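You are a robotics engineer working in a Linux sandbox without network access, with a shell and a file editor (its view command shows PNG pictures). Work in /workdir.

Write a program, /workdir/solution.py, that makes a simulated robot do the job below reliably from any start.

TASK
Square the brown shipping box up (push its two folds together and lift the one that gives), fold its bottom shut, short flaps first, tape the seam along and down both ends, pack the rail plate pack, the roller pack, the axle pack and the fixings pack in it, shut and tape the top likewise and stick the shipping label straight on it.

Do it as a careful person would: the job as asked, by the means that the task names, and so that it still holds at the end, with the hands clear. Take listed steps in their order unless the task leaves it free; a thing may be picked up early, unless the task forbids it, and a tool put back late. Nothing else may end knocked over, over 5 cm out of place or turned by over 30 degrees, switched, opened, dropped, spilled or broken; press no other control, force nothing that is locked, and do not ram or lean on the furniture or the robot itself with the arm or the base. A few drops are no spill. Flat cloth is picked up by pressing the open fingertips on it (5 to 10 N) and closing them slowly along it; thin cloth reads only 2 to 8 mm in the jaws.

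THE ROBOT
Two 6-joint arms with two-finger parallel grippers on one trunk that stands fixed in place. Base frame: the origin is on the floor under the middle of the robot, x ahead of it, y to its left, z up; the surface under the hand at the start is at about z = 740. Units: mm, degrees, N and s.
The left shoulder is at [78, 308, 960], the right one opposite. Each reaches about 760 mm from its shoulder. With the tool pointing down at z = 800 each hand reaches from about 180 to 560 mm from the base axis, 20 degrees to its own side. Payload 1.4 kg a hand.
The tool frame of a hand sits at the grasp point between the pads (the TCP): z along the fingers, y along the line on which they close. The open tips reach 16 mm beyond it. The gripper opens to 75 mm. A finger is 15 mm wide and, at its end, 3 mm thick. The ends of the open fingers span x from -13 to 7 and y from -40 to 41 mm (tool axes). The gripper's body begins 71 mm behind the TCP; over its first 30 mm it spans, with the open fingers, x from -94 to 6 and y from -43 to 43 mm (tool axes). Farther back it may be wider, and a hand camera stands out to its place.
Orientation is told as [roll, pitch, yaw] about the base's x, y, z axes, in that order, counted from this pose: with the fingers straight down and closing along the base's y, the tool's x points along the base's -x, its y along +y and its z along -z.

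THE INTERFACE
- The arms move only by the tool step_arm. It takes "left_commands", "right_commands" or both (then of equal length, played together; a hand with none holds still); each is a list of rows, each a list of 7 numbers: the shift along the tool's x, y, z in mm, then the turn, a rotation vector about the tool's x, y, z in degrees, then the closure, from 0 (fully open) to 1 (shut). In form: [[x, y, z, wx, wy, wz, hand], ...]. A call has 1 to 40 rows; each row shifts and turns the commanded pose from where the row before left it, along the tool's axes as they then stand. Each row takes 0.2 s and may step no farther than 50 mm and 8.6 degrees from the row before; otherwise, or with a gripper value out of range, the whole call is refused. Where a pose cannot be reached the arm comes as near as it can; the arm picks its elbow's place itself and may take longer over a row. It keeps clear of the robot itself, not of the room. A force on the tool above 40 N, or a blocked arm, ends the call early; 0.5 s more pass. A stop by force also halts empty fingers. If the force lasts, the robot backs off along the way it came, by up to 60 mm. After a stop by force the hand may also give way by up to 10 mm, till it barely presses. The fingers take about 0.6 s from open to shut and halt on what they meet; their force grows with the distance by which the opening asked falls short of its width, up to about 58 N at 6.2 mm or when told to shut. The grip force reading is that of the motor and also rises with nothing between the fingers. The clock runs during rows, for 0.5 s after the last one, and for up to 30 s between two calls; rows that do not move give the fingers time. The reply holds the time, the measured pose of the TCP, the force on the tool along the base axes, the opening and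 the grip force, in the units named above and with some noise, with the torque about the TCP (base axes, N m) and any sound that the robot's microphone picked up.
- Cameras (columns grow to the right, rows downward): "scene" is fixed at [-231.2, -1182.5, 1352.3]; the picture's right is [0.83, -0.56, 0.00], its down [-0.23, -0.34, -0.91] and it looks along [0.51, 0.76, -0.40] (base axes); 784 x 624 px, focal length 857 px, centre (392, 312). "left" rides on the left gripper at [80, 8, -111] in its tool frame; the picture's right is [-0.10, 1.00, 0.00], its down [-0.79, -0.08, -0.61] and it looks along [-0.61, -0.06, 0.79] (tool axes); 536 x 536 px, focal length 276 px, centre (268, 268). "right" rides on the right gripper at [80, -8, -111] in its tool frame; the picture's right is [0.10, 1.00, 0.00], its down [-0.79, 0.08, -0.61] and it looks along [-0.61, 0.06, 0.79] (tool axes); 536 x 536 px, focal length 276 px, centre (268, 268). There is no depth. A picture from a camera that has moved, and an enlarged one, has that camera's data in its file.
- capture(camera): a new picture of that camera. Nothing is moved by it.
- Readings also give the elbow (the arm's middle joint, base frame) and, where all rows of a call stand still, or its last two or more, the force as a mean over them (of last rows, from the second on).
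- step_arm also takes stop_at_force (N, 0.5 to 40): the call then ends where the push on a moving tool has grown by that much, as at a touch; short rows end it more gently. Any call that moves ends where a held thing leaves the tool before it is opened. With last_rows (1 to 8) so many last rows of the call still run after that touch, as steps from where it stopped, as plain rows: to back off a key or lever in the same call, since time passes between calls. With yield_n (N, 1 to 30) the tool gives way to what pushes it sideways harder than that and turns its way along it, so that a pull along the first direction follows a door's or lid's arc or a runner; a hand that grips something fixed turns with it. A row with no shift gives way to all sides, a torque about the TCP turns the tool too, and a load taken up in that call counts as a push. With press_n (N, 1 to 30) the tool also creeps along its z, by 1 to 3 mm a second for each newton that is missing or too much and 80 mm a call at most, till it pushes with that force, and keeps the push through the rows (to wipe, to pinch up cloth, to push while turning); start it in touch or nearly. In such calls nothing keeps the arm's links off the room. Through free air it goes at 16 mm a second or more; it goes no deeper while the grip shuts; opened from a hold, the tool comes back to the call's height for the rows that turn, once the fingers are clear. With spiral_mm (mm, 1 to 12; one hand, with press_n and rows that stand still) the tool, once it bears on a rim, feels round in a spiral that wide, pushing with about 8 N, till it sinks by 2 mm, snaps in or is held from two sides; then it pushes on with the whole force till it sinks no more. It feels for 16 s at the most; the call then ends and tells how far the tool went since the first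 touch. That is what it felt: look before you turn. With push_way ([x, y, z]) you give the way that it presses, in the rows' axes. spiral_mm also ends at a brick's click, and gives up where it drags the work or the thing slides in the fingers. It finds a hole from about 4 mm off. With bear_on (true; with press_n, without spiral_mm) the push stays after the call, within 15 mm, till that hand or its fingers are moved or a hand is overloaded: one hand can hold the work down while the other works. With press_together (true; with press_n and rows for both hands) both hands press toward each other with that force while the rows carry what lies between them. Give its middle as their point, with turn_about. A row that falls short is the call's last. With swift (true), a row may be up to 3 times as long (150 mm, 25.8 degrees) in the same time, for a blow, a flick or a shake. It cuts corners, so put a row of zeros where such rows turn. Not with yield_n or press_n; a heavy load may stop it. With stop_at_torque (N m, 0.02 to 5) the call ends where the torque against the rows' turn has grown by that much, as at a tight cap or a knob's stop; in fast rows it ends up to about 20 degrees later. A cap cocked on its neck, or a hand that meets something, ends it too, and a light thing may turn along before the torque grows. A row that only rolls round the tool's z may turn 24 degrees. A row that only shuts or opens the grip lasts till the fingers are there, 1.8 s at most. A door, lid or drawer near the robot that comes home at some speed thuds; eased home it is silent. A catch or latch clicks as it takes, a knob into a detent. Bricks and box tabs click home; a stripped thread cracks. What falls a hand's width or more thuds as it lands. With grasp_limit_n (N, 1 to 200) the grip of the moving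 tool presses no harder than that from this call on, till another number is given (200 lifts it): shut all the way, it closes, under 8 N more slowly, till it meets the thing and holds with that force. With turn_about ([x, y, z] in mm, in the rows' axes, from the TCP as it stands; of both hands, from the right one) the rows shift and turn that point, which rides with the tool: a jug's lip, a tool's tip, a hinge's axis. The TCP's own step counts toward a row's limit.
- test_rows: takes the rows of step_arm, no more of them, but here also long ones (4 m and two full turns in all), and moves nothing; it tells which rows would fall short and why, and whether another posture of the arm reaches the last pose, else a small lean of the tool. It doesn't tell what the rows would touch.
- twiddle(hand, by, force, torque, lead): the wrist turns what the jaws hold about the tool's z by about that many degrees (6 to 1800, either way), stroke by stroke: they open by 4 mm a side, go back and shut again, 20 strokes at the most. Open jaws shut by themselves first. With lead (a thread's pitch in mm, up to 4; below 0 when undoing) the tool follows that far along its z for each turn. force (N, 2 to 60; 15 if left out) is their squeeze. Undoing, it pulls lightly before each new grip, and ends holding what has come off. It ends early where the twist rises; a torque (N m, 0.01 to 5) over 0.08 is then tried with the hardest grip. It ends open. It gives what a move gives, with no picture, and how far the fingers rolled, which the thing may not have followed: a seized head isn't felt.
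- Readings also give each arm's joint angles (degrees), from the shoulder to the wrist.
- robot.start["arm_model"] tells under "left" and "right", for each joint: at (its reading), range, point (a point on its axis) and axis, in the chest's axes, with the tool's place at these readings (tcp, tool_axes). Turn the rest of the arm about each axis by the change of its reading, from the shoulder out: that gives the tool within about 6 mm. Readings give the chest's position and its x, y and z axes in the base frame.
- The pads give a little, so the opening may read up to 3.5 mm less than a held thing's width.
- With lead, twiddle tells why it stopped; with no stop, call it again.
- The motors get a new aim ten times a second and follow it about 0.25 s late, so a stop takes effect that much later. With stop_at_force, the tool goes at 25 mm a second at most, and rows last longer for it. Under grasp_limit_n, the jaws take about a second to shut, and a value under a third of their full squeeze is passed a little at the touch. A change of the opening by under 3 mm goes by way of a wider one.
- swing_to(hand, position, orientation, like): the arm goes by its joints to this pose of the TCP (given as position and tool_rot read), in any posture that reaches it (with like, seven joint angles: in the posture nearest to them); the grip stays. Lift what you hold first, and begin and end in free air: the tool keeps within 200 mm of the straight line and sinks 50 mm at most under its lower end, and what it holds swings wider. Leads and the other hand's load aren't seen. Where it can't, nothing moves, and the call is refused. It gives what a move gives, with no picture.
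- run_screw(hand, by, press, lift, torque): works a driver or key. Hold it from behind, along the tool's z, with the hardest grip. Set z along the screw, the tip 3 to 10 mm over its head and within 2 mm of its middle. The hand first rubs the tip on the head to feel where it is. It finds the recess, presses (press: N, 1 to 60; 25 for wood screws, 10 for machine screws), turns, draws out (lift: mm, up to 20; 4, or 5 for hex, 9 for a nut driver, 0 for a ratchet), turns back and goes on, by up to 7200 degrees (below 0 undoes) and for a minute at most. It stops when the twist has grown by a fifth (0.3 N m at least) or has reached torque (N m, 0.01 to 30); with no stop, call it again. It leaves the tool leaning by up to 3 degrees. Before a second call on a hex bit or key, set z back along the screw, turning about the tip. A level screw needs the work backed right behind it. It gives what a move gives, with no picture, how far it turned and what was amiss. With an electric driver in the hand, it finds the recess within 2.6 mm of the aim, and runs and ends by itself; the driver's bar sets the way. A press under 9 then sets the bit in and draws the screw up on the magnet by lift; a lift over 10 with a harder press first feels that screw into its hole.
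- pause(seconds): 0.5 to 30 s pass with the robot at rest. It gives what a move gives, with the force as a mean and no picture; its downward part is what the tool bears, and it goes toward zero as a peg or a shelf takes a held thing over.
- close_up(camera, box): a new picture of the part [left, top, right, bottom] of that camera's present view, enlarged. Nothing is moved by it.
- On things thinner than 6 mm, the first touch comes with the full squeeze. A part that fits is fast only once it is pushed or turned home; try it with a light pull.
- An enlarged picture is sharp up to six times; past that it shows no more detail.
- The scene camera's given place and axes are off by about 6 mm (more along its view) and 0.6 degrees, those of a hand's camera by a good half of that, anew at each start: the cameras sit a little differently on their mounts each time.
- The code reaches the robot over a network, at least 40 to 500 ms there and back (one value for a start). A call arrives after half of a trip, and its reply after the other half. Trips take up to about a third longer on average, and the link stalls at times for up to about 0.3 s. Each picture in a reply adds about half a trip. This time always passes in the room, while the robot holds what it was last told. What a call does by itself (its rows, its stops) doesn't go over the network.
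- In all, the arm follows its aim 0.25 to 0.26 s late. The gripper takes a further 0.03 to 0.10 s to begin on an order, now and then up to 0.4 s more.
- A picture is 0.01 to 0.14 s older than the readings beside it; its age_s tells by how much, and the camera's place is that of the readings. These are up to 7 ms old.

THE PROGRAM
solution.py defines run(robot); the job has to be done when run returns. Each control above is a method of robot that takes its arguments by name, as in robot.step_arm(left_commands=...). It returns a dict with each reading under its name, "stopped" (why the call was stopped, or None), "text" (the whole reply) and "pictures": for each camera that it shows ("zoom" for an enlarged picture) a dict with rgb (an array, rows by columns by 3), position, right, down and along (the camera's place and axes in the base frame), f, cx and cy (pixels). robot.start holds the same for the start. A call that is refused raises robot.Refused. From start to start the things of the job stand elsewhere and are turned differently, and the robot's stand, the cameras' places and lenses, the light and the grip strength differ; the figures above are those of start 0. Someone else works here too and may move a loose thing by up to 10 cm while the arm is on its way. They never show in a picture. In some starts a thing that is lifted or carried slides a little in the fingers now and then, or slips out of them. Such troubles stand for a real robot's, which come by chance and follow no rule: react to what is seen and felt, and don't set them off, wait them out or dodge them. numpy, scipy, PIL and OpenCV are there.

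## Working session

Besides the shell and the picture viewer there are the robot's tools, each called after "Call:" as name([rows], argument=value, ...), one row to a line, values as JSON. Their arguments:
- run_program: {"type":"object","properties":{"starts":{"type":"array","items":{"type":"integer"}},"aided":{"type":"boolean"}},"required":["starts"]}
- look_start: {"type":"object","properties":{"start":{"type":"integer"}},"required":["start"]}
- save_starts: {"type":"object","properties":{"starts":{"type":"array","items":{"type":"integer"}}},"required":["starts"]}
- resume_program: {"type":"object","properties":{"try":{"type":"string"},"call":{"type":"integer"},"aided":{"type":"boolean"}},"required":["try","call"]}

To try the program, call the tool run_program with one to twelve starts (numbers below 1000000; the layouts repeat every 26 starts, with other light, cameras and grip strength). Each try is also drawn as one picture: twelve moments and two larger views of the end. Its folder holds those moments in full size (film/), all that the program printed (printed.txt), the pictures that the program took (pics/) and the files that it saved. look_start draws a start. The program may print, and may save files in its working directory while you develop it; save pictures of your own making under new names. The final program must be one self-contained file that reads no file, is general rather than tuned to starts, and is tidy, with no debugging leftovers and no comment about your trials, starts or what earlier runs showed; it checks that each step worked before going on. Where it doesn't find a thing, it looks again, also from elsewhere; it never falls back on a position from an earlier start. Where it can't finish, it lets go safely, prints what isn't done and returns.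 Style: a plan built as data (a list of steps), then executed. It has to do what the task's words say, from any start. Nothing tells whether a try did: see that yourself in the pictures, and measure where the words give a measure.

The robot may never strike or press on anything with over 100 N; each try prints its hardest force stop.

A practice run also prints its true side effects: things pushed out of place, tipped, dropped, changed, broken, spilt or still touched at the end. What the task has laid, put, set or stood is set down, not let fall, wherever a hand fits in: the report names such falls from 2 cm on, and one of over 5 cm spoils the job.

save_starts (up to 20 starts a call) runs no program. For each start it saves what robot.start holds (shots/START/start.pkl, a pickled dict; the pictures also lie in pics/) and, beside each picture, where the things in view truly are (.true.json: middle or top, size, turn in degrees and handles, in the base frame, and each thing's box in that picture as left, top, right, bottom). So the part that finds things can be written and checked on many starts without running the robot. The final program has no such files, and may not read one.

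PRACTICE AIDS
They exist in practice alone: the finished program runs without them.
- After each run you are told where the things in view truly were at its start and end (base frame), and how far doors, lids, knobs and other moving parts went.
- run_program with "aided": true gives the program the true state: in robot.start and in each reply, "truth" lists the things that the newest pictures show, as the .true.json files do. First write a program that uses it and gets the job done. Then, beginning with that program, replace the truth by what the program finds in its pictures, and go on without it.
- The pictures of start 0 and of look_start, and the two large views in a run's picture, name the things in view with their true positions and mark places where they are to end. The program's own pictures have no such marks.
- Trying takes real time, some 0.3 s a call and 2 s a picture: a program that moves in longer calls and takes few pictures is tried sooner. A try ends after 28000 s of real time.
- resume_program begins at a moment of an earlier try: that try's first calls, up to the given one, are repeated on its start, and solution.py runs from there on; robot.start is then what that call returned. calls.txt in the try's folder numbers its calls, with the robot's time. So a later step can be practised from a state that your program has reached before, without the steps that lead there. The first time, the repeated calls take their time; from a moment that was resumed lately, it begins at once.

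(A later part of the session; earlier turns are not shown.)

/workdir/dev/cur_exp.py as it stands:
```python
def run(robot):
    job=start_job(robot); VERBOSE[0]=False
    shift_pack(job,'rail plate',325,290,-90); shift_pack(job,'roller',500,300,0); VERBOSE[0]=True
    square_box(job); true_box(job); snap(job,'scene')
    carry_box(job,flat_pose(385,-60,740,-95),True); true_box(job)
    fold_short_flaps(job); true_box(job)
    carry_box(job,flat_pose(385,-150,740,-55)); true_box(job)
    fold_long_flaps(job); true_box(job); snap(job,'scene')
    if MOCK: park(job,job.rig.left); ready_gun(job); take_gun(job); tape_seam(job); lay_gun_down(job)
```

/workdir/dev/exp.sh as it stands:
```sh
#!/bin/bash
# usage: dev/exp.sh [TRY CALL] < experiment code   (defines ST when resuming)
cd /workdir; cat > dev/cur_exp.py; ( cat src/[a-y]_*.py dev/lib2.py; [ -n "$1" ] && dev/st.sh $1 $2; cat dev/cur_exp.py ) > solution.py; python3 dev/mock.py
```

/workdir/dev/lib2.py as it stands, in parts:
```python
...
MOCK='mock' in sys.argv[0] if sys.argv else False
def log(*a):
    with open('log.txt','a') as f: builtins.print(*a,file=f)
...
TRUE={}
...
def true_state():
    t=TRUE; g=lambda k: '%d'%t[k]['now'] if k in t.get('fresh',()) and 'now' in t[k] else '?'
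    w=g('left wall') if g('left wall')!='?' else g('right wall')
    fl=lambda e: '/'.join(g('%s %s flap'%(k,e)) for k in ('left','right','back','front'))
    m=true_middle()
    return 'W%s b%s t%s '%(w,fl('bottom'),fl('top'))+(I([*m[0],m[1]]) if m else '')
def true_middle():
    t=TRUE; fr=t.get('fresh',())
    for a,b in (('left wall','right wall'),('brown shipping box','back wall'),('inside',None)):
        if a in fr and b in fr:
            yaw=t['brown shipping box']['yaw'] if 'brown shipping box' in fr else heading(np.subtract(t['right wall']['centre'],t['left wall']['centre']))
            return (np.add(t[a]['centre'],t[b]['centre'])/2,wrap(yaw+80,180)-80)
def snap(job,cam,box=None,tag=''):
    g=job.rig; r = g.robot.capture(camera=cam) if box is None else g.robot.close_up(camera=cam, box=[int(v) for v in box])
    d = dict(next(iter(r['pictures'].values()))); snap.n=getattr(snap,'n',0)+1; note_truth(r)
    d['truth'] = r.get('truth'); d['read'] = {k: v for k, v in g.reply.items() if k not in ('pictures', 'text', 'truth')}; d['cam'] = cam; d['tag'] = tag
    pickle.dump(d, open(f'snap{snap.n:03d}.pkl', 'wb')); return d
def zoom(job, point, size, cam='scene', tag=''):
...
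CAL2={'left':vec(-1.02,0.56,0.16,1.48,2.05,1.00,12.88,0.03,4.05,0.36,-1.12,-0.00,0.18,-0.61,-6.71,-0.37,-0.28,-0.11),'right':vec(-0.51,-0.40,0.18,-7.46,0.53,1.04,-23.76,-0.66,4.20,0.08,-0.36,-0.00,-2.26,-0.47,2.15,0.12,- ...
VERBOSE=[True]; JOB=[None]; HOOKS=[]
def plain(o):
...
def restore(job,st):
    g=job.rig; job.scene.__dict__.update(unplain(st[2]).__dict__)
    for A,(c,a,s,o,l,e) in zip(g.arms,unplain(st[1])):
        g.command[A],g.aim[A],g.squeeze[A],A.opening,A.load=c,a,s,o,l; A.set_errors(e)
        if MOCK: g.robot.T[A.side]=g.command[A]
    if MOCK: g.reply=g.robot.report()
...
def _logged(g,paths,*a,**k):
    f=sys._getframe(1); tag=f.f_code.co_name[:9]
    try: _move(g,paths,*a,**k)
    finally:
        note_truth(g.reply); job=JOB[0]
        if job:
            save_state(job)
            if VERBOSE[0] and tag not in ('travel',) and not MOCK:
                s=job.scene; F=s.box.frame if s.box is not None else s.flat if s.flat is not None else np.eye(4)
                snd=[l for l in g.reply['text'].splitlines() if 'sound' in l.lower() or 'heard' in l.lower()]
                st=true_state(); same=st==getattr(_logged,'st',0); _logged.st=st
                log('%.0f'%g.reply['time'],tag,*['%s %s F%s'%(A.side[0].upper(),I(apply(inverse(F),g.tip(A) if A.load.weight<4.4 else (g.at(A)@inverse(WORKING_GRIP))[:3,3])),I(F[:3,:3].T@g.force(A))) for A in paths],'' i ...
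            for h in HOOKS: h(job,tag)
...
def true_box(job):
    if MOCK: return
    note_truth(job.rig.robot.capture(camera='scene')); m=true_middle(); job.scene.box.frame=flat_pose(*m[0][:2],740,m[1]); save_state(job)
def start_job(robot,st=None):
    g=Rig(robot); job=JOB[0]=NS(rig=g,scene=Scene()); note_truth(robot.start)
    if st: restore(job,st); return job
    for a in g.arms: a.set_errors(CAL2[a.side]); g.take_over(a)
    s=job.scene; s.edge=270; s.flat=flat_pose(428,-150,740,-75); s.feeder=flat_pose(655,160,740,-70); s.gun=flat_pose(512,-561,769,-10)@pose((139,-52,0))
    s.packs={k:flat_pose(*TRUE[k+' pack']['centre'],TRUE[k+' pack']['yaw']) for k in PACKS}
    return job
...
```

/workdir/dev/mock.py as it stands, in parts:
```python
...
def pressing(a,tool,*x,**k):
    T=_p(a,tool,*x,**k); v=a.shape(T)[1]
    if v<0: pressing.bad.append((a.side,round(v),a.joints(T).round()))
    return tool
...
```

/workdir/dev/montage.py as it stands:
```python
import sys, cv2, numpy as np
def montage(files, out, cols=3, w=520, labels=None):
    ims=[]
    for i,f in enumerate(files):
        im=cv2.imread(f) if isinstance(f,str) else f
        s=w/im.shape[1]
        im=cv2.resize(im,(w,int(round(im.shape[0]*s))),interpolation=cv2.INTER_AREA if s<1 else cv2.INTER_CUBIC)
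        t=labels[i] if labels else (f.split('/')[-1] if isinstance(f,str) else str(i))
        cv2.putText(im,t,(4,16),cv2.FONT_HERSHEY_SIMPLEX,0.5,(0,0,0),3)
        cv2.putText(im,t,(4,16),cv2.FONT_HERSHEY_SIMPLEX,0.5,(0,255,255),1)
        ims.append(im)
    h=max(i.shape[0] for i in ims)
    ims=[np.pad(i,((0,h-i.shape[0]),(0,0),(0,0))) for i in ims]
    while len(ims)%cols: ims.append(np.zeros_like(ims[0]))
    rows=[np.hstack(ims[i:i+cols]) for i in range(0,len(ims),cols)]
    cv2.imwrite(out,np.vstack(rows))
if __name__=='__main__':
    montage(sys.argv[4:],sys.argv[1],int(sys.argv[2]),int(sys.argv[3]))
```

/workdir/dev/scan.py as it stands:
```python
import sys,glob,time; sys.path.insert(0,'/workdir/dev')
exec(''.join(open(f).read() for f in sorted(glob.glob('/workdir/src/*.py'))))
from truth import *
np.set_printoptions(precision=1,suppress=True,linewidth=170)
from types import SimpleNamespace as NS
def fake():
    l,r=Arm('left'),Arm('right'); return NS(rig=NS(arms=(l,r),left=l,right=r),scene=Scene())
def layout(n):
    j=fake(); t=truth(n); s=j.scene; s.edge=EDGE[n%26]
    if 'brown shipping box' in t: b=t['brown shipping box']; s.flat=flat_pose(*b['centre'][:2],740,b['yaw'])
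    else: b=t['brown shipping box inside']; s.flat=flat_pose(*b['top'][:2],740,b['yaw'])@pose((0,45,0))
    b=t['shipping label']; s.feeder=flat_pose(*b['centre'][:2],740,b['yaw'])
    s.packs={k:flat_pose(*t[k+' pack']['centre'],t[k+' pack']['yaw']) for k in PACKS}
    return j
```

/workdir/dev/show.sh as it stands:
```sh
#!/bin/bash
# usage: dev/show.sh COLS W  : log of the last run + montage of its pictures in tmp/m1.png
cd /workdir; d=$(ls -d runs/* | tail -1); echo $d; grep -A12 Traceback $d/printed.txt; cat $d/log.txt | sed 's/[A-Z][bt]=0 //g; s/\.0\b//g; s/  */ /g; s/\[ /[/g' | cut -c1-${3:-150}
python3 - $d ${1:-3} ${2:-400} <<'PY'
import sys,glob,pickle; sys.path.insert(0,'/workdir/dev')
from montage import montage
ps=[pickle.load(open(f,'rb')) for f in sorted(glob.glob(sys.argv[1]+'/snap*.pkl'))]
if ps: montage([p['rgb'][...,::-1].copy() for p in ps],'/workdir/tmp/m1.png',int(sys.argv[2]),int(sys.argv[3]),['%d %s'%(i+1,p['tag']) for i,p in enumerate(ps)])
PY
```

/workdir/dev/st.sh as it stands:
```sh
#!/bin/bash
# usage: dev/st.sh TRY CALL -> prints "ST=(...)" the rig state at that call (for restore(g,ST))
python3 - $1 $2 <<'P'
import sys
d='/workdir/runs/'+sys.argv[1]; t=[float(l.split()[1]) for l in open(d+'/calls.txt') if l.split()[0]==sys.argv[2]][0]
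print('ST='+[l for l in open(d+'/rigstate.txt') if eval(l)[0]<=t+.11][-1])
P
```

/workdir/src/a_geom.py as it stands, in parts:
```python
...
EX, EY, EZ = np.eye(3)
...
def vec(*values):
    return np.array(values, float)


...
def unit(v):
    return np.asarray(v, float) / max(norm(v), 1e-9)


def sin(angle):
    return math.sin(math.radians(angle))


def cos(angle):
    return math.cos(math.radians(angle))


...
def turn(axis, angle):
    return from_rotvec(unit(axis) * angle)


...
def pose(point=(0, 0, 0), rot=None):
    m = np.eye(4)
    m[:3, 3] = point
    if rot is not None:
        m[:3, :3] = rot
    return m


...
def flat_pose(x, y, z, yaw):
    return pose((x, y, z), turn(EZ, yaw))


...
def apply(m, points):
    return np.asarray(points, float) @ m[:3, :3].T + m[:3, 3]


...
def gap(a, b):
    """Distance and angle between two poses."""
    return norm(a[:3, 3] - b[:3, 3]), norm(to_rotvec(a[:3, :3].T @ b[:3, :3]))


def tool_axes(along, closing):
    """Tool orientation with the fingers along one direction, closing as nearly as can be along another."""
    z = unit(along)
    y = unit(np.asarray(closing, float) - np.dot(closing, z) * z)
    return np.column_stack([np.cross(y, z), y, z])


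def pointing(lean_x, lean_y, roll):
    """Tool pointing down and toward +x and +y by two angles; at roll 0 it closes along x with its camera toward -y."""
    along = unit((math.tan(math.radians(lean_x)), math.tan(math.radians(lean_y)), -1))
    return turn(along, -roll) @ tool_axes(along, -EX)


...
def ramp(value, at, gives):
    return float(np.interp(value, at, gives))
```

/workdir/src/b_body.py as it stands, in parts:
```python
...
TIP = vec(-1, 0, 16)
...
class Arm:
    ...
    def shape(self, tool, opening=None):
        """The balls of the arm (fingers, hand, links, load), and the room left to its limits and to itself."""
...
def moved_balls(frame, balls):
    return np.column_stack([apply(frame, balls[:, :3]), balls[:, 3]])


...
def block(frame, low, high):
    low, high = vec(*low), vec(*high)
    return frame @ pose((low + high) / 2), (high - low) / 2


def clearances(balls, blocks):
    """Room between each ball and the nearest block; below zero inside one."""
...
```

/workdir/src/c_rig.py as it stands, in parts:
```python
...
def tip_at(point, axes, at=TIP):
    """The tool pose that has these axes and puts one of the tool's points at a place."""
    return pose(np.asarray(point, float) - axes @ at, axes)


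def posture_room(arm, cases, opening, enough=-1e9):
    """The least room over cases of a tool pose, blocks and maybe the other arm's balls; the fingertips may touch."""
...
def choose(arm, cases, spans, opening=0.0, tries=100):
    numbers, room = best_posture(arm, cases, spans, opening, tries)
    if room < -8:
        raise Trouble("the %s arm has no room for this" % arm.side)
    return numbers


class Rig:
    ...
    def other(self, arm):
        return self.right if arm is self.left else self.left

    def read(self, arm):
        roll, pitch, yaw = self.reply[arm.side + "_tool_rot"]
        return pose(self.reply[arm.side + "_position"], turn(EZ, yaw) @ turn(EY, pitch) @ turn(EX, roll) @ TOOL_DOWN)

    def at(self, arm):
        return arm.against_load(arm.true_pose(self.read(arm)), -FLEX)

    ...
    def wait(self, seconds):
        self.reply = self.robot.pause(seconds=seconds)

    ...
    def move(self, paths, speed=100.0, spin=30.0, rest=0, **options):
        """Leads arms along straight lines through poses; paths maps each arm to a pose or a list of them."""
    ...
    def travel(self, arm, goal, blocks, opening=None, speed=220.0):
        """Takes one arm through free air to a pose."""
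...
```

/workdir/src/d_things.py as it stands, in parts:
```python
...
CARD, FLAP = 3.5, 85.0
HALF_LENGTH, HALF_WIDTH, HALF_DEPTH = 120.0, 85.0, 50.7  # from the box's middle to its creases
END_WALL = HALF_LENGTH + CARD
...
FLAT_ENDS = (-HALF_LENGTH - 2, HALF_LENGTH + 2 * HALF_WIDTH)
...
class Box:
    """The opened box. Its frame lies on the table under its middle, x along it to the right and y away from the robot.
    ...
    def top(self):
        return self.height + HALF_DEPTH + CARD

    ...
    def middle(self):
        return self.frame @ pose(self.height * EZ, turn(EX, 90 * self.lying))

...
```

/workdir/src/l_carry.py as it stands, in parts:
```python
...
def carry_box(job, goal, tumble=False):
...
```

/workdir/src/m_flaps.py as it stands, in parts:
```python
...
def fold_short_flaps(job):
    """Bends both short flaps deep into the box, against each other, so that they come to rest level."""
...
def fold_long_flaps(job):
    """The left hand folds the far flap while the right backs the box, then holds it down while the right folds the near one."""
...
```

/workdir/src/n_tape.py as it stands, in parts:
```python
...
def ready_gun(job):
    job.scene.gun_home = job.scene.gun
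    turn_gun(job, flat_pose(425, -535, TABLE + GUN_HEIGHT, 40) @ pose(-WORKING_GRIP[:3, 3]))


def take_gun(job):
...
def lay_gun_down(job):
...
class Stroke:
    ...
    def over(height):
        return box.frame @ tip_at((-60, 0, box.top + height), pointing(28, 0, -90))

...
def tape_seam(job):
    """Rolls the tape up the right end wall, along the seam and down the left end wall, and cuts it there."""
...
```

```bash
cd /workdir; dev/show.sh 2 400 140 | grep -v best
```

```text
runs/045_start2
Traceback (most recent call last):
  File "solution.py", line 1096, in run
    fold_long_flaps(job); true_box(job); snap(job,'scene')
    ~~~~~~~~~~~~~~~^^^^^
  File "solution.py", line 840, in fold_long_flaps
    rig.travel(right, backing(30, *lean), blocks, 0)
    ~~~~~~~~~~^^^^^^^^^^^^^^^^^^^^^^^^^^^^^^^^^^^^^^
  File "solution.py", line 490, in travel
    raise Trouble("there is no free way for the %s arm" % arm.side)
48 square_bo L -127,0,6 F-1,-2,0 R 303,0,1 F0,1,0 | W2 b0/0/0/? t0/0/?/? 450,-232,747,-75
51 squeeze L -126,-1,4 F-10,0,8 R 287,-1,1 F12,-1,3 | W2 b0/0/0/? t0/0/?/? 450,-227,747,-75
52 squeeze L -126,-1,5 F-13,0,9 R 284,0,21 F14,0,-1 | W2 b0/0/0/? t0/0/?/? 449,-226,756,-75
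53 squeeze L -124,0,5 F-14,0,8 R 284,0,22 F13,-1,0 | W9 b0/0/0/? t0/0/?/? 450,-226,757,-75
54 squeeze L -122,0,6 F-16,0,4 R 285,2,24 F14,1,1 | W9 b0/0/0/? t0/0/?/? 450,-227,758,-75
57 squeeze L -124,0,4 F-8,1,8 R 265,4,84 F8,2,2 | W31 b0/0/0/0 t0/0/?/? 449,-216,788,-74
59 squeeze L -126,0,5 F-3,0,4 R 219,10,136 F3,-3,2 | W55 b0/0/0/0 t0/0/?/? 445,-192,814,-73
64 squeeze L -126,0,5 F-1,1,4 R 168,11,163 F2,2,4 | W76 b0/0/?/0 t0/0/0/? 434,-166,828,-75
65 squeeze L -126,0,5 F-1,0,3 R 168,25,167 F7,3,14 | W76 b0/0/?/0 t0/0/0/? 428,-168,828,-77
68 square_bo L -257,1,112 F1,1,-1 | W76 b0/0/0/? t0/0/0/? 428,-168,826,-77
72 overbend R 43,2,84 F2,0,4 | W118 b0/0/0/? t0/0/0/? 386,-40,819,-82
102 overbend R 160,0,152 F1,2,0 | W64 b0/0/0/? t0/0/0/? 396,-116,820,-81
103 square_bo R 184,1,154 F-1,-3,-1 
117 carry_box L -112,0,105 F-3,-1,0 R 110,-7,90 F2,0,-1 | W51 b0/0/?/0 t0/0/?/0 400,-116,867,-80
123 carry_box L -162,15,204 F0,-1,0 R 50,-33,198 F0,-1,0 | W64 b0/0/0/? t0/0/0/? 390,-74,820,-86
125 carry_box L -161,17,150 F1,0,0 R 50,-30,146 F0,0,1 | W46 b0/0/0/? t1/0/0/? 390,-55,805,-86
127 carry_box L -218,36,136 F0,-1,0 R 104,-43,134 F-1,-1,1 | W40 b0/0/0/? t1/0/0/? 391,-61,800,-87
146 bend L -89,-14,122 F1,0,0 R 83,-3,128 F0,1,1 
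147 bend L -105,-18,116 F-1,-1,0 R 95,-6,120 F0,0,1 | W39 b0/0/0/? t1/0/0/? 391,-62,798,-87
163 bend L -115,-4,255 F1,-2,-2 R 116,6,260 F-1,1,0 
179 carry_box L -107,-7,150 F-1,-1,-1 R 107,-13,142 F0,0,0 | W30 b0/0/0/? t1/0/0/? 396,-53,788,-90
183 carry_box L 6,-60,204 F-1,0,-1 R 172,44,163 F-2,-2,1 | W31 b0/0/0/0 t?/0/0/? 395,-53,788,-90
184 carry_box L 10,-58,184 F1,0,0 R 173,45,141 F-1,-2,2 
186 carry_box L -53,-100,134 F2,1,0 R 229,82,137 F-3,-3,1 
```

```bash
cd /workdir; ls runs/045_start2/pics | wc -l; ls runs/045_start2/pics | head -12; tail -5 runs/045_start2/calls.txt; ls runs/031_start2/pics | wc -l; tail -4 runs/031_start2/calls.txt; sed -n 26,32p runs/045_start2/calls.txt
```

```text
16
000_left.json
000_left.png
000_right.json
000_right.png
000_scene.json
000_scene.png
045_scene.json
045_scene.png
046_scene.json
046_scene.png
055_scene.json
055_scene.png
51 179.4 s step_arm
52 182.8 s step_arm
53 184.2 s step_arm
54 186.5 s step_arm
55 186.6 s capture
102
92 174.4 s capture
93 181.3 s step_arm
94 181.4 s capture
95 183.6 s step_arm
26 65.2 s step_arm
27 67.7 s step_arm
28 71.5 s step_arm
29 97.1 s pause
30 101.8 s step_arm
31 102.8 s step_arm
32 102.8 s capture
```

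View /workdir/runs/045_start2/film.png

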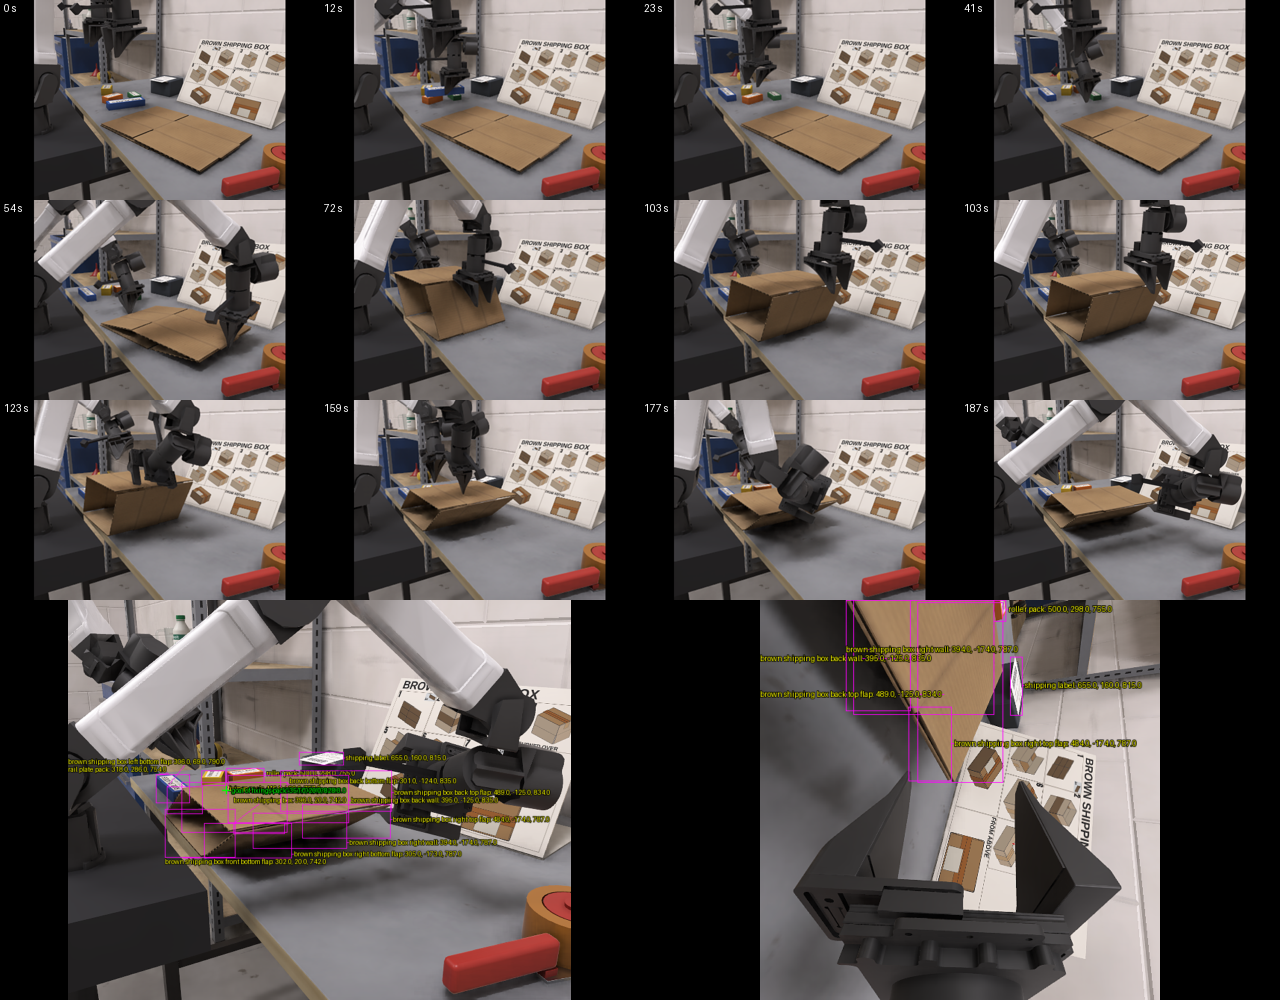

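```bash
cd /workdir
cat > src/k_square.py <<'E'
# ---------------------------------------------------------------- squaring the box up

TIP_CORNERS = np.array([(x, y, 0) for x in (-7, 7) for y in (-3, 3)], float)
WEDGE = vec(-45, 0, -23)  # the hollow of the fingers' sloping edge
UPRIGHT, OVERBENT = 97, 135


def touching(point, normal, axes):
    """The pose in which the shut fingertips touch a surface at a point."""
    return tip_at(point + normal * np.max(TIP_CORNERS @ axes.T @ -normal), axes)


def rising_fold(angle):
    """Where the right fold is, in the flat box's frame, when the short walls stand at an angle."""
    return vec(HALF_LENGTH + 2 * HALF_WIDTH * cos(angle) + CARD * sin(angle), 0, CARD + (2 * HALF_WIDTH + 2) * sin(angle))


def tube_blocks(flat, angle):
    half = HALF_DEPTH + FLAP
    blocks = [block(flat @ pose((u, 0, CARD), turn(EY, -angle)), (0, -half, -CARD), (2 * HALF_WIDTH, half, CARD))
              for u in (-HALF_LENGTH, HALF_LENGTH)]
    return blocks + [block(flat @ pose(rising_fold(angle)), (-2 * END_WALL, -half, -CARD), (0, half, 0))]


def backing_pose(flat, angle, away, up, lean_y, roll):
    """The left fingertips stand on the table behind the left fold, and lean back as the wall rises."""
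    axes = pointing(ramp(angle, (25, 70), (30, 45)), lean_y, roll)
    return flat @ touching(vec(FLAT_ENDS[0] - 5 - away, 0, up), EZ, axes)


def lifting_pose(flat, angle, hook, away, up, lean_x, lean_y, late_x, late_y):
    """The right fingers carry the fold on their flat side (hook 0), roll round (1) and take it in their hollow (2).

    Also tells with which of their points they touch it."""
    rolled, depth = min(hook, 1), ramp(angle, (20, 60), (CARD, 24))
    axes = pointing(lean_x + rolled * (late_x - lean_x), lean_y + rolled * (late_y - lean_y), 90 * rolled)
    beside = vec(-1 - 28 * sin(90 * rolled), (2 + 0.3 * depth) * cos(90 * rolled), TIP[2] - depth)
    contact = beside + (hook - rolled) * (WEDGE - beside)
    return flat @ tip_at(rising_fold(angle) + (away, 0, up + (1 - rolled) * 7 * abs(sin(lean_y))), axes, contact), contact


def shove_needed(scene):
    """How far to the right the box must go so that it clears the feeder when it leans over."""
    feeder = moved_balls(scene.feeder, np.array([(x, y, z, 12) for x in np.linspace(-55, 55, 6) for y in np.linspace(-50, 80, 7)
                                                 for z in (30, 65)]))
    for shove in range(0, 121, 15):
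        if all(clearances(feeder, tube_blocks(scene.flat @ pose(shove * EX), angle)).min() > 15 for angle in (UPRIGHT, 115, OVERBENT)):
            break
    return shove


def plan_squaring(job):
    left, right = job.rig.arms
    blocks, flat = job.scene.blocks(), job.scene.flat
    shoved = flat @ pose(shove_needed(job.scene) * EX)
    backs = [(frame, angle, away, blocks + tube_blocks(frame, angle)) for frame, angle, away in ((flat, UPRIGHT, 0), (flat, 0, 15), (shoved, UPRIGHT, 0))]
    lifts = [(frame, angle, hook, away, blocks + tube_blocks(frame, angle)) for frame, angle, hook, away in
             ((flat, 0, 0, 20), (flat, 55, 0, 0), (flat, UPRIGHT, 0, 0), (flat, UPRIGHT, 2, 0), (shoved, OVERBENT, 2, 0), (shoved, 85, 2, 15))]
    backing = choose(left, lambda *lean: [(backing_pose(*case[:3], 0, *lean), case[3]) for case in backs], [(-10, 10, 35), (-8, 0, 8)])
    lifting = choose(right, lambda *lean: [(lifting_pose(*case[:4], 0, *lean)[0], case[4]) for case in lifts],
                     [(-4, 0, 4), (-10, 12, 35), (-22, 0, 15), (-15, 0, 15)])
    return backing, lifting, shoved


def square_box(job):
    """Pushes the two folds together, lifts the right one, and holds the walls past square until their creases have set."""
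    rig, scene = job.rig, job.scene
    left, right = rig.arms
    back_lean, lift_lean, shoved = plan_squaring(job)

    def backing(angle, away=0, up=0):
        return backing_pose(scene.flat, angle, away, up, *back_lean)

    def lifting(angle, hook=0, push=0, down=0, away=0, up=0):
        tool, contact = lifting_pose(scene.flat, angle, hook, away, up, *lift_lean)
        return right.pressing(tool, -push * scene.flat[:3, 0] - down * EZ, contact)

    def squeeze(*stages):
        rig.move({left: [left.pressing(backing(angle), 0.8 * push * scene.flat[:3, 0] - ramp(push, (3, 12), (3, 8)) * EZ)
                         for angle, _, push, _ in stages], right: [lifting(*stage) for stage in stages]}, speed=80, spin=40, rest=1)

    blocks = scene.blocks() + tube_blocks(scene.flat, 0)
    rig.travel(left, backing(0, 15, 50), blocks, 0)
    rig.travel(right, lifting(0, away=20, up=50), blocks, 0)
    rig.move({left: [backing(0, 12, 4), backing(0, 0, 2)], right: [lifting(0, away=18), lifting(0, away=6, up=-1)]}, speed=60)
    squeeze((0, 0, 0, 1), (0, 0, 12, 1.5), (8, 0, 16, 0), (8, 0, 20, 0))
    squeeze(*[(angle, 0, ramp(angle, (8, 15, 30, 50, 70), (20, 16, 10, 6.5, 4.5)), 0) for angle in (*range(10, 95, 5), UPRIGHT)])
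    squeeze(*[(UPRIGHT, hook, 4, 0) for hook in (0.25, 0.5, 0.75, 1)])
    right.opening = 55
    squeeze((UPRIGHT, 1, 4, 0), (UPRIGHT, 2, 4, 2))
    if gap(scene.flat, shoved)[0]:
        rig.move({left: left.pressing(backing(UPRIGHT, 2, 10), 4 * shoved[:3, 0])})
        scene.flat = shoved
        rig.move({left: left.pressing(backing(UPRIGHT, 2, 10), 5 * shoved[:3, 0]), right: lifting(UPRIGHT, 2, 4, 2)}, speed=60)
    rig.move({right: lifting(UPRIGHT + 3, 2, 3, 7)}, rest=1)
    rig.move({left: [backing(UPRIGHT, 2, 5), backing(UPRIGHT, 25, 25), backing(UPRIGHT, 130, 130)]})
    rig.move({right: [lifting(angle, 2, ramp(angle, (100, OVERBENT), (3, 1.5)), 6.5) for angle in range(100, OVERBENT + 1, 5)]}, speed=60, rest=1)
    rig.wait(20)
    rig.move({right: [lifting(angle, 2) for angle in range(OVERBENT, 84, -5)] + [lifting(85, 2, away=15)]}, speed=80)
    scene.box, scene.flat = Box(scene.flat), None


E
sed -i "s/log('%.0f'%g.reply\['time'\],tag,/log('%.0f(%.0f)'%(g.reply['time'],time.time()-T0),tag,/; s/^VERBOSE=\[True\];/T0=time.time(); VERBOSE=[True];/" dev/lib2.py
sed -n 14,20p runs/045_start2/calls.txt
cat > tmp/e.py <<'E'
def run(robot):
    job=start_job(robot,ST)
    square_box(job); true_box(job)
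    if not MOCK and not 76<TRUE['left wall']['now']<104: return
    carry_box(job,flat_pose(385,-60,740,-95),True); true_box(job)
    if not MOCK and true_middle()[0][2]<870: return
    fold_short_flaps(job); true_box(job)
    carry_box(job,flat_pose(385,-150,740,-55)); true_box(job)
    fold_long_flaps(job); true_box(job); snap(job,'scene')
E
dev/exp.sh 045_start2 15 < tmp/e.py
```

```text
14 34.3 s step_arm
15 35.6 s step_arm
16 41.3 s step_arm
17 46.3 s step_arm
18 48.2 s step_arm
19 50.6 s step_arm
20 52.0 s step_arm
room
    balls, spare = arm.shape(tool, opening)
  File "/workdir/solution.py", line 254, in shape
    balls = np.vstack([moved_balls(tool, hand), links, moved_balls(tool, self.load.balls)])
  File "/workdir/solution.py", line 265, in moved_balls
    return np.column_stack([apply(frame, balls[:, :3]), balls[:, 3]])
IndexError: too many indices for array: array is 1-dimensional, but 2 were indexed

reach ok
```

```bash
cd /workdir; sed -i 's/=c,a,s,o,l; A.set_errors(e)/=c,a,s,o,l; A.set_errors(e); l.balls=l.balls.reshape(-1,4)/' dev/lib2.py; dev/exp.sh 045_start2 15 < tmp/e.py | grep -v best
```

```text
(no output)
```

Call:
resume_program(try="045_start2", call=15, aided=true)

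```text
start 2: the program ran to its end; ended at 259 s after 67 calls; force stops 0; side effects: none; picture: runs/046_start2/film.png
truly, at the start (base frame, mm): brown shipping box middle [428.0, -150.0, 742.0], turned -75.0 degrees; rail plate pack middle [421.0, 72.0, 754.0], turned 174.0 degrees; brown shipping box inside top [385.0, -162.0, 828.0], turned -75.0 degrees; roller pack middle [397.0, 161.0, 755.0], turned 19.0 degrees; axle pack middle [502.0, 164.0, 751.0], turned 88.0 degrees; fixings pack middle [419.0, 299.0, 757.0], turned 63.0 degrees; shipping label middle [655.0, 160.0, 815.0], turned -70.0 degrees; brown shipping box left bottom flap middle [332.0, -140.0, 749.0], turned to 0.0 degrees (shut 90.0, open 0.0); brown shipping box front bottom flap middle [338.0, -175.0, 742.0], turned to 0.0 degrees (shut 90.0, open 0.0); brown shipping box left wall middle [419.0, -116.0, 749.0], turned to 2.0 degrees (shut 90.0, open 0.0); brown shipping box left top flap middle [506.0, -93.0, 749.0], turned to 0.0 degrees (shut 90.0, open 0.0); brown shipping box front top flap middle [519.0, -126.0, 742.0], turned to 0.0 degrees (shut 90.0, open 0.0); brown shipping box back bottom flap middle [382.0, -339.0, 752.0], turned to 0.0 degrees (shut 90.0, open 0.0); brown shipping box back wall middle [473.0, -314.0, 752.0], turned to 178.0 degrees (shut 90.0, open 0.0); brown shipping box right bottom flap middle [395.0, -372.0, 745.0], turned to -0.0 degrees (shut 90.0, open 0.0); brown shipping box right wall middle [482.0, -348.0, 745.0], turned to 2.0 degrees (shut 90.0, open 0.0)
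truly, at the end (base frame, mm): brown shipping box middle [321.0, -198.0, 876.0], turned -52.0 degrees; rail plate pack middle [318.0, 286.0, 754.0], turned 90.0 degrees; roller pack middle [500.0, 298.0, 755.0], turned 1.0 degrees; axle pack middle [502.0, 164.0, 751.0], turned 88.0 degrees; fixings pack middle [419.0, 299.0, 757.0], turned 63.0 degrees; shipping label middle [655.0, 160.0, 815.0], turned -70.0 degrees; brown shipping box front bottom flap middle [348.0, -177.0, 953.0], turned to 53.4 degrees (shut 90.0, open 0.0); brown shipping box back bottom flap middle [434.0, -118.0, 953.0], turned to 53.4 degrees (shut 90.0, open 0.0); brown shipping box left bottom flap middle [342.0, -86.0, 921.0], turned to 92.9 degrees (shut 90.0, open 0.0); brown shipping box right bottom flap middle [441.0, -208.0, 921.0], turned to 93.5 degrees (shut 90.0, open 0.0); brown shipping box back wall middle [462.0, -96.0, 876.0], turned to 92.3 degrees (shut 90.0, open 0.0); brown shipping box left wall middle [316.0, -51.0, 876.0], turned to 87.7 degrees (shut 90.0, open 0.0); brown shipping box right wall middle [466.0, -243.0, 876.0], turned to 87.7 degrees (shut 90.0, open 0.0); brown shipping box front top flap middle [321.0, -198.0, 783.0], turned to 0.8 degrees (shut 90.0, open 0.0); brown shipping box back top flap middle [461.0, -97.0, 783.0], turned to 2.0 degrees (shut 90.0, open 0.0); brown shipping box left top flap middle [316.0, -51.0, 787.0], turned to -0.0 degrees (shut 90.0, open 0.0)
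truly, parts that move: brown shipping box left bottom flap turns from 90 (shut) to 0 (open) degrees: 0 at the start, 0 to 152.6 on the way, 92.9 at the end; brown shipping box front bottom flap turns from 90 (shut) to 0 (open) degrees: 0 at the start, 0 to 90.3 on the way, 53.4 at the end; brown shipping box left wall turns from 90 (shut) to 0 (open) degrees: 2 at the start, 2 to 134.1 on the way, 87.7 at the end; brown shipping box left top flap turns from 90 (shut) to 0 (open) degrees: 0 at the start, 0 to 0 on the way, -0 at the end; brown shipping box front top flap turns from 90 (shut) to 0 (open) degrees: 0 at the start, -3.9 to 0.8 on the way, 0.8 at the end; brown shipping box back bottom flap turns from 90 (shut) to 0 (open) degrees: 0 at the start, 0 to 90.4 on the way, 53.4 at the end; brown shipping box back wall turns from 90 (shut) to 0 (open) degrees: 178 at the start, 45.9 to 178 on the way, 92.3 at the end; brown shipping box right bottom flap turns from 90 (shut) to 0 (open) degrees: -0 at the start, -0 to 153.6 on the way, 93.5 at the end
```

```bash
cd /workdir; dev/show.sh 2 400 140 | grep -v best
```

```text
runs/046_start2
50(54) square_bo L -127,0,6 F-1,-1,1 R 304,0,1 F4,4,0 | W2 b0/0/0/? t0/0/?/? 450,-232,747,-75
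53(59) squeeze L -122,1,5 F-16,-1,6 R 286,0,23 F14,-1,1 | W9 b0/0/0/? t0/0/?/? 450,-228,758,-75
58(66) squeeze L -126,1,5 F-3,-1,4 R 100,4,151 F3,4,0 | W99 b0/0/0/0 t0/0/?/? 428,-133,830,-74
61(70) squeeze L -126,1,5 F-4,0,4 R 116,6,153 F0,0,0 | W99 b0/0/?/0 t0/0/?/0 421,-135,830,-78
62(73) squeeze L -126,1,5 F-4,0,4 R 131,0,134 F0,-1,1 | W100 b0/0/?/0 t0/0/?/0 426,-134,829,-75
63(74) square_bo R 127,-4,123 F0,2,4 | W104 b0/0/?/0 t0/0/?/0 424,-128,828,-75
66(78) square_bo L -256,-1,132 F0,2,-1 | W103 b0/0/0/? t0/0/0/? 424,-128,826,-75
70(82) square_bo R 47,-7,75 F2,0,2 | W134 b0/0/?/0 t0/0/?/0 410,-78,805,-74
94(115) square_bo R 198,-1,136 F-1,-4,0 | W92 b0/0/0/? t0/0/0/? 424,-130,829,-74
113(133) carry_box L -125,-1,92 F-10,0,-1 R 129,4,89 F8,0,-1 | W88 b0/0/0/0 t0/0/?/? 424,-129,830,-74
119(140) carry_box L -194,22,187 F-7,-1,-2 R 42,-63,185 F7,-3,0 | W88 b0/0/0/0 t0/0/?/? 380,-60,918,-92
121(143) carry_box L -193,26,149 F-10,2,4 R 42,-62,139 F9,-3,2 | W88 b0/0/0/0 t0/0/?/? 382,-60,876,-93
123(145) carry_box L -232,40,136 F0,-1,-1 R 77,-78,132 F-1,-1,0 
142(164) bend L -71,0,134 F2,1,2 R 71,4,135 F-3,-1,2 | W88 b140/140/0/0 t0/0/?/? 385,-60,876,-94
143(166) bend L -84,-5,125 F2,0,1 R 84,-1,127 F-3,2,0 | W88 b151/153/?/0 t0/0/?/0 384,-60,876,-94
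159(186) bend L -114,4,254 F-1,-1,-3 R 116,3,255 F-1,0,0 | W88 b93/93/0/0 t0/0/?/? 384,-62,876,-95
176(202) carry_box L -123,-1,139 F-7,0,1 R 128,2,134 F8,0,0 | W88 b92/93/?/0 t0/0/?/0 386,-62,876,-94
179(207) carry_box L -12,-73,153 F-6,-6,-1 R 183,92,154 F5,4,1 | W87 b92/93/0/0 t0/0/?/? 387,-142,887,-52
180(209) carry_box L -7,-70,140 F-8,-6,4 R 185,98,134 F6,6,0 | W87 b92/93/?/0 t0/0/?/0 390,-146,876,-52
183(211) carry_box L -37,-98,133 F3,1,-2 R 215,120,135 F-1,-1,0 
212(241) push_long L -16,100,251 F2,1,0 R -22,-91,171 F1,-1,0 | W87 b92/93/0/0 t0/?/?/0 390,-146,876,-52
213(242) push_long L -15,83,251 F-1,3,0 R -20,-88,174 F-2,-3,1 | W87 b92/93/8/0 t0/?/?/0 390,-146,877,-52
214(244) push_long L -15,77,250 F-1,5,1 R -20,-91,174 F-1,-4,0 | W87 b92/93/10/0 t0/?/?/0 390,-147,877,-52
215(246) push_long L -15,72,249 F-4,4,0 R -20,-92,174 F1,-4,0 | W87 b92/93/13/0 t0/?/?/0 390,-148,877,-52
216(248) push_long L -14,67,248 F1,6,4 R -20,-91,174 F-1,-7,1 | W87 b92/93/18/0 t0/?/?/0 390,-148,876,-52
218(250) push_long L -14,58,245 F1,7,4 R -20,-92,174 F-1,-5,-1 | W87 b92/93/26/0 t0/?/?/0 390,-148,876,-52
219(252) push_long L -18,40,234 F2,5,5 R -20,-91,174 F0,-5,-2 | W87 b92/93/47/0 t0/?/?/0 390,-148,876,-52
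220(254) push_long L -20,26,218 F-3,3,3 R -20,-91,174 F0,-2,0 | W87 b92/93/66/0 t0/?/?/0 390,-148,876,-52
221(256) push_long L -20,21,200 F-1,2,5 R -20,-91,173 F0,-1,0 | W87 b92/93/82/0 t?/?/1/0 390,-148,876,-52
222(258) push_long L -20,21,192 F0,1,7 R -19,-92,172 F0,0,0 | W87 b92/93/90/0 t?/?/1/0 390,-148,876,-52
229(267) fold_long L -22,21,189 F-1,1,12 R 9,-113,249 F-2,-2,-2 | W87 b92/93/90/0 t0/?/1/? 390,-148,876,-52
230(269) push_long R 7,-94,249 F-1,-1,0 L -22,21,189 F-1,1,14 
231(271) push_long R 8,-78,250 F0,-5,-1 L -21,21,189 F-1,3,14 | W87 b92/93/90/8 t0/?/2/? 391,-147,876,-52
232(273) push_long R 8,-71,247 F-1,-5,3 L -21,25,189 F0,3,13 | W87 b92/93/90/12 t0/?/4/? 394,-145,876,-52
233(275) push_long R 8,-68,244 F0,-6,3 L -21,22,189 F-2,4,13 | W87 b92/93/90/17 t0/?/5/? 395,-144,876,-52
234(277) push_long R 8,-63,241 F-1,-7,3 L -21,22,189 F-1,4,13 | W87 b92/93/90/23 t0/?/6/? 396,-143,876,-52
235(278) push_long R 8,-55,236 F0,-6,4 L -21,21,190 F1,4,13 | W87 b92/93/90/33 t0/?/6/? 396,-143,876,-52
236(280) push_long R 9,-46,227 F0,-5,5 L -21,21,189 F-2,4,12 | W87 b92/93/90/47 t0/?/6/? 396,-143,876,-52
238(282) push_long R 9,-38,214 F0,-5,4 L -21,21,189 F0,3,13 | W87 b92/93/90/63 t0/?/6/? 396,-143,876,-52
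239(284) push_long R 12,-29,197 F-1,-4,4 L -21,22,189 F1,2,12 | W87 b92/93/90/82 t?/?/7/-3 397,-142,876,-52
240(285) push_long R 18,-16,191 F-1,-2,4 L -21,19,189 F-3,1,13 | W87 b92/93/90/90 t?/?/4/-1 394,-144,876,-52
241(287) fold_long L -20,23,191 F-4,-1,8 R 18,-15,190 F1,2,9 | W87 b92/93/90/90 t?/?/4/-1 394,-145,876,-52
259(312) fold_long L -15,69,261 F0,1,1 R 9,-68,252 F1,2,1 | W87 b92/93/53/53 t?/?/2/0 391,-147,876,-52
```

```bash
cd /workdir
python3 - <<'E'
p='/workdir/dev/lib2.py'; s=open(p).read()
s=s.replace("st=true_state(); same=st==getattr(_logged,'st',0); _logged.st=st","full=true_state().split(); st=' '.join(w for w in full if w not in getattr(_logged,'st',())); same=not st; _logged.st=full")
s=s.replace("if k in t.get('fresh',()) and 'now' in t[k] else '?'","if 'now' in t.get(k,()) else '?'")
s+='''
def view_pose(job,A,point,normal,dist=300):
    g=job.rig; B=g.other(A); others=B.shape(g.at(B))[0]; bl=job.scene.blocks()
    MT=pose((80,-8*A.outward,-111),np.column_stack([(.1*A.outward,1,0),(-.79,.08*A.outward,-.61),(-.61,.06*A.outward,.79)]))
    rng=np.random.default_rng(1); top=(-1e9,None)
    for i in range(1500):
        d=unit(normal+rng.normal(0,.5,3)); c=point+d*dist*rng.uniform(.8,1.5)
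        R=tool_axes(-d,rng.normal(size=3))@turn(EX,-rng.uniform(18,30))@turn(EY,rng.uniform(-22,22)); T=pose(c,R)@np.linalg.inv(MT); u,_,v=np.linalg.svd(T[:3,:3]); T[:3,:3]=u@v
        sc=min(30,posture_room(A,[(T,bl,others)],A.opening))+25*(d@normal)
        if sc>top[0]: top=(sc,T)
    return top[1]
def peek(job,A,point,normal,size):
    job.rig.travel(A,view_pose(job,A,point,unit(normal)),job.scene.blocks()); zoom(job,point,size,A.side)
'''
open(p,'w').write(s)
E
dev/exp.sh 046_start2 67 <<'E'
def run(robot):
    job=start_job(robot,ST); g=job.rig; VERBOSE[0]=False
    ready_gun(job); snap(job,'right'); take_gun(job); snap(job,'right'); VERBOSE[0]=True
    tape_seam(job); log(g.reply['text'][-300:]); b=job.scene.box; snap(job,'right')
    lay_gun_down(job); zoom(job,b.middle[:3,3],350); peek(job,g.left,apply(b.frame,(-123,0,165)),-b.frame[:3,0]+.3*EZ,200)
E
```

```text
); b=job.scene.box; snap(job,'right')
  File "/workdir/solution.py", line 972, in tape_seam
    hold_seam(job)
  File "/workdir/solution.py", line 944, in hold_seam
    rig.travel(left, over(75), job.scene.blocks("gun"), 70)
  File "/workdir/solution.py", line 490, in travel
    raise Trouble("there is no free way for the %s arm" % arm.side)
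solution.Trouble: there is no free way for the left arm

  best left 29 -42,69,28,-40,14
```

Call:
resume_program(try="046_start2", call=67, aided=true)

```text
start 2: the program crashed; ended at 262 s after 14 calls; force stops 0; side effects: order back bottom is still touched; order gun is still touched; picture: runs/047_start2/film.png
truly, at the start (base frame, mm): brown shipping box middle [428.0, -150.0, 742.0], turned -75.0 degrees; rail plate pack middle [421.0, 72.0, 754.0], turned 174.0 degrees; brown shipping box inside top [385.0, -162.0, 828.0], turned -75.0 degrees; roller pack middle [397.0, 161.0, 755.0], turned 19.0 degrees; axle pack middle [502.0, 164.0, 751.0], turned 88.0 degrees; fixings pack middle [419.0, 299.0, 757.0], turned 63.0 degrees; shipping label middle [655.0, 160.0, 815.0], turned -70.0 degrees; brown shipping box left bottom flap middle [332.0, -140.0, 749.0], turned to 0.0 degrees (shut 90.0, open 0.0); brown shipping box front bottom flap middle [338.0, -175.0, 742.0], turned to 0.0 degrees (shut 90.0, open 0.0); brown shipping box left wall middle [419.0, -116.0, 749.0], turned to 2.0 degrees (shut 90.0, open 0.0); brown shipping box left top flap middle [506.0, -93.0, 749.0], turned to 0.0 degrees (shut 90.0, open 0.0); brown shipping box front top flap middle [519.0, -126.0, 742.0], turned to 0.0 degrees (shut 90.0, open 0.0); brown shipping box back bottom flap middle [382.0, -339.0, 752.0], turned to 0.0 degrees (shut 90.0, open 0.0); brown shipping box back wall middle [473.0, -314.0, 752.0], turned to 178.0 degrees (shut 90.0, open 0.0); brown shipping box right bottom flap middle [395.0, -372.0, 745.0], turned to -0.0 degrees (shut 90.0, open 0.0); brown shipping box right wall middle [482.0, -348.0, 745.0],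 turned to 2.0 degrees (shut 90.0, open 0.0)
truly, at the end (base frame, mm): brown shipping box middle [321.0, -199.0, 876.0], turned -52.0 degrees; rail plate pack middle [318.0, 286.0, 754.0], turned 90.0 degrees; roller pack middle [500.0, 298.0, 755.0], turned 1.0 degrees; axle pack middle [502.0, 164.0, 751.0], turned 88.0 degrees; fixings pack middle [419.0, 299.0, 757.0], turned 63.0 degrees; shipping label middle [655.0, 160.0, 815.0], turned -70.0 degrees; brown shipping box back bottom flap middle [427.0, -123.0, 927.0], turned to 90.4 degrees (shut 90.0, open 0.0); red tape gun middle [460.0, -487.0, 878.0], turned 40.0 degrees; brown shipping box right bottom flap middle [441.0, -209.0, 921.0], turned to 93.5 degrees (shut 90.0, open 0.0); brown shipping box front bottom flap middle [321.0, -199.0, 970.0], turned to 1.2 degrees (shut 90.0, open 0.0); brown shipping box left wall middle [316.0, -52.0, 876.0], turned to 87.9 degrees (shut 90.0, open 0.0); brown shipping box right wall middle [466.0, -244.0, 876.0], turned to 87.9 degrees (shut 90.0, open 0.0); brown shipping box back top flap middle [460.0, -97.0, 783.0], turned to 1.6 degrees (shut 90.0, open 0.0); brown shipping box left top flap middle [316.0, -52.0, 786.0], turned to -0.0 degrees (shut 90.0, open 0.0); brown shipping box front top flap middle [321.0, -199.0, 783.0], turned to 0.4 degrees (shut 90.0, open 0.0); brown shipping box right top flap middle [466.0, -244.0, 786.0], turned to 0.0 degrees (shut 90.0, open 0.0)
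truly, parts that move: brown shipping box left bottom flap turns from 90 (shut) to 0 (open) degrees: 0 at the start, 0 to 152.6 on the way, 92.8 at the end; brown shipping box front bottom flap turns from 90 (shut) to 0 (open) degrees: 0 at the start, 0 to 1.2 on the way, 1.2 at the end; brown shipping box left wall turns from 90 (shut) to 0 (open) degrees: 2 at the start, 2 to 134.1 on the way, 87.9 at the end; brown shipping box left top flap turns from 90 (shut) to 0 (open) degrees: 0 at the start, 0 to 0 on the way, -0 at the end; brown shipping box front top flap turns from 90 (shut) to 0 (open) degrees: 0 at the start, 0 to 0.8 on the way, 0.4 at the end; brown shipping box back bottom flap turns from 90 (shut) to 0 (open) degrees: 0 at the start, 0 to 90.4 on the way, 90.4 at the end; brown shipping box back wall turns from 90 (shut) to 0 (open) degrees: 178 at the start, 45.9 to 178 on the way, 92.1 at the end; brown shipping box right bottom flap turns from 90 (shut) to 0 (open) degrees: -0 at the start, -0 to 153.6 on the way, 93.5 at the end
Traceback (most recent call last):
  File "solution.py", line 1118, in run
    tape_seam(job); log(g.reply['text'][-300:]); b=job.scene.box; snap(job,'right')
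    ~~~~~~~~~^^^^^
  File "solution.py", line 972, in tape_seam
    hold_seam(job)
    ~~~~~~~~~^^^^^
  File "solution.py", line 944, in hold_seam
    rig.travel(left, over(75), job.scene.blocks("gun"), 70)
    ~~~~~~~~~~^^^^^^^^^^^^^^^^^^^^^^^^^^^^^^^^^^^^^^^^^^^^^
  File "solution.py", line 490, in travel
    raise Trouble("there is no free way for the %s arm" % arm.side)
<run_path>.Trouble: there is no free way for the left arm
```

```bash
cd /workdir; dev/show.sh 3 400 140 | grep -v best
```

```text
runs/047_start2
Traceback (most recent call last):
  File "solution.py", line 1118, in run
    tape_seam(job); log(g.reply['text'][-300:]); b=job.scene.box; snap(job,'right')
    ~~~~~~~~~^^^^^
  File "solution.py", line 972, in tape_seam
    hold_seam(job)
    ~~~~~~~~~^^^^^
  File "solution.py", line 944, in hold_seam
    rig.travel(left, over(75), job.scene.blocks("gun"), 70)
```

```bash
cd /workdir; tail -1 runs/046_start2/calls.txt; cp dev/cur_exp.py tmp/e.py; dev/exp.sh 046_start2 82 < tmp/e.py
```

```text
82 259.1 s capture
  best left 29 -42,69,28,-40,14
```

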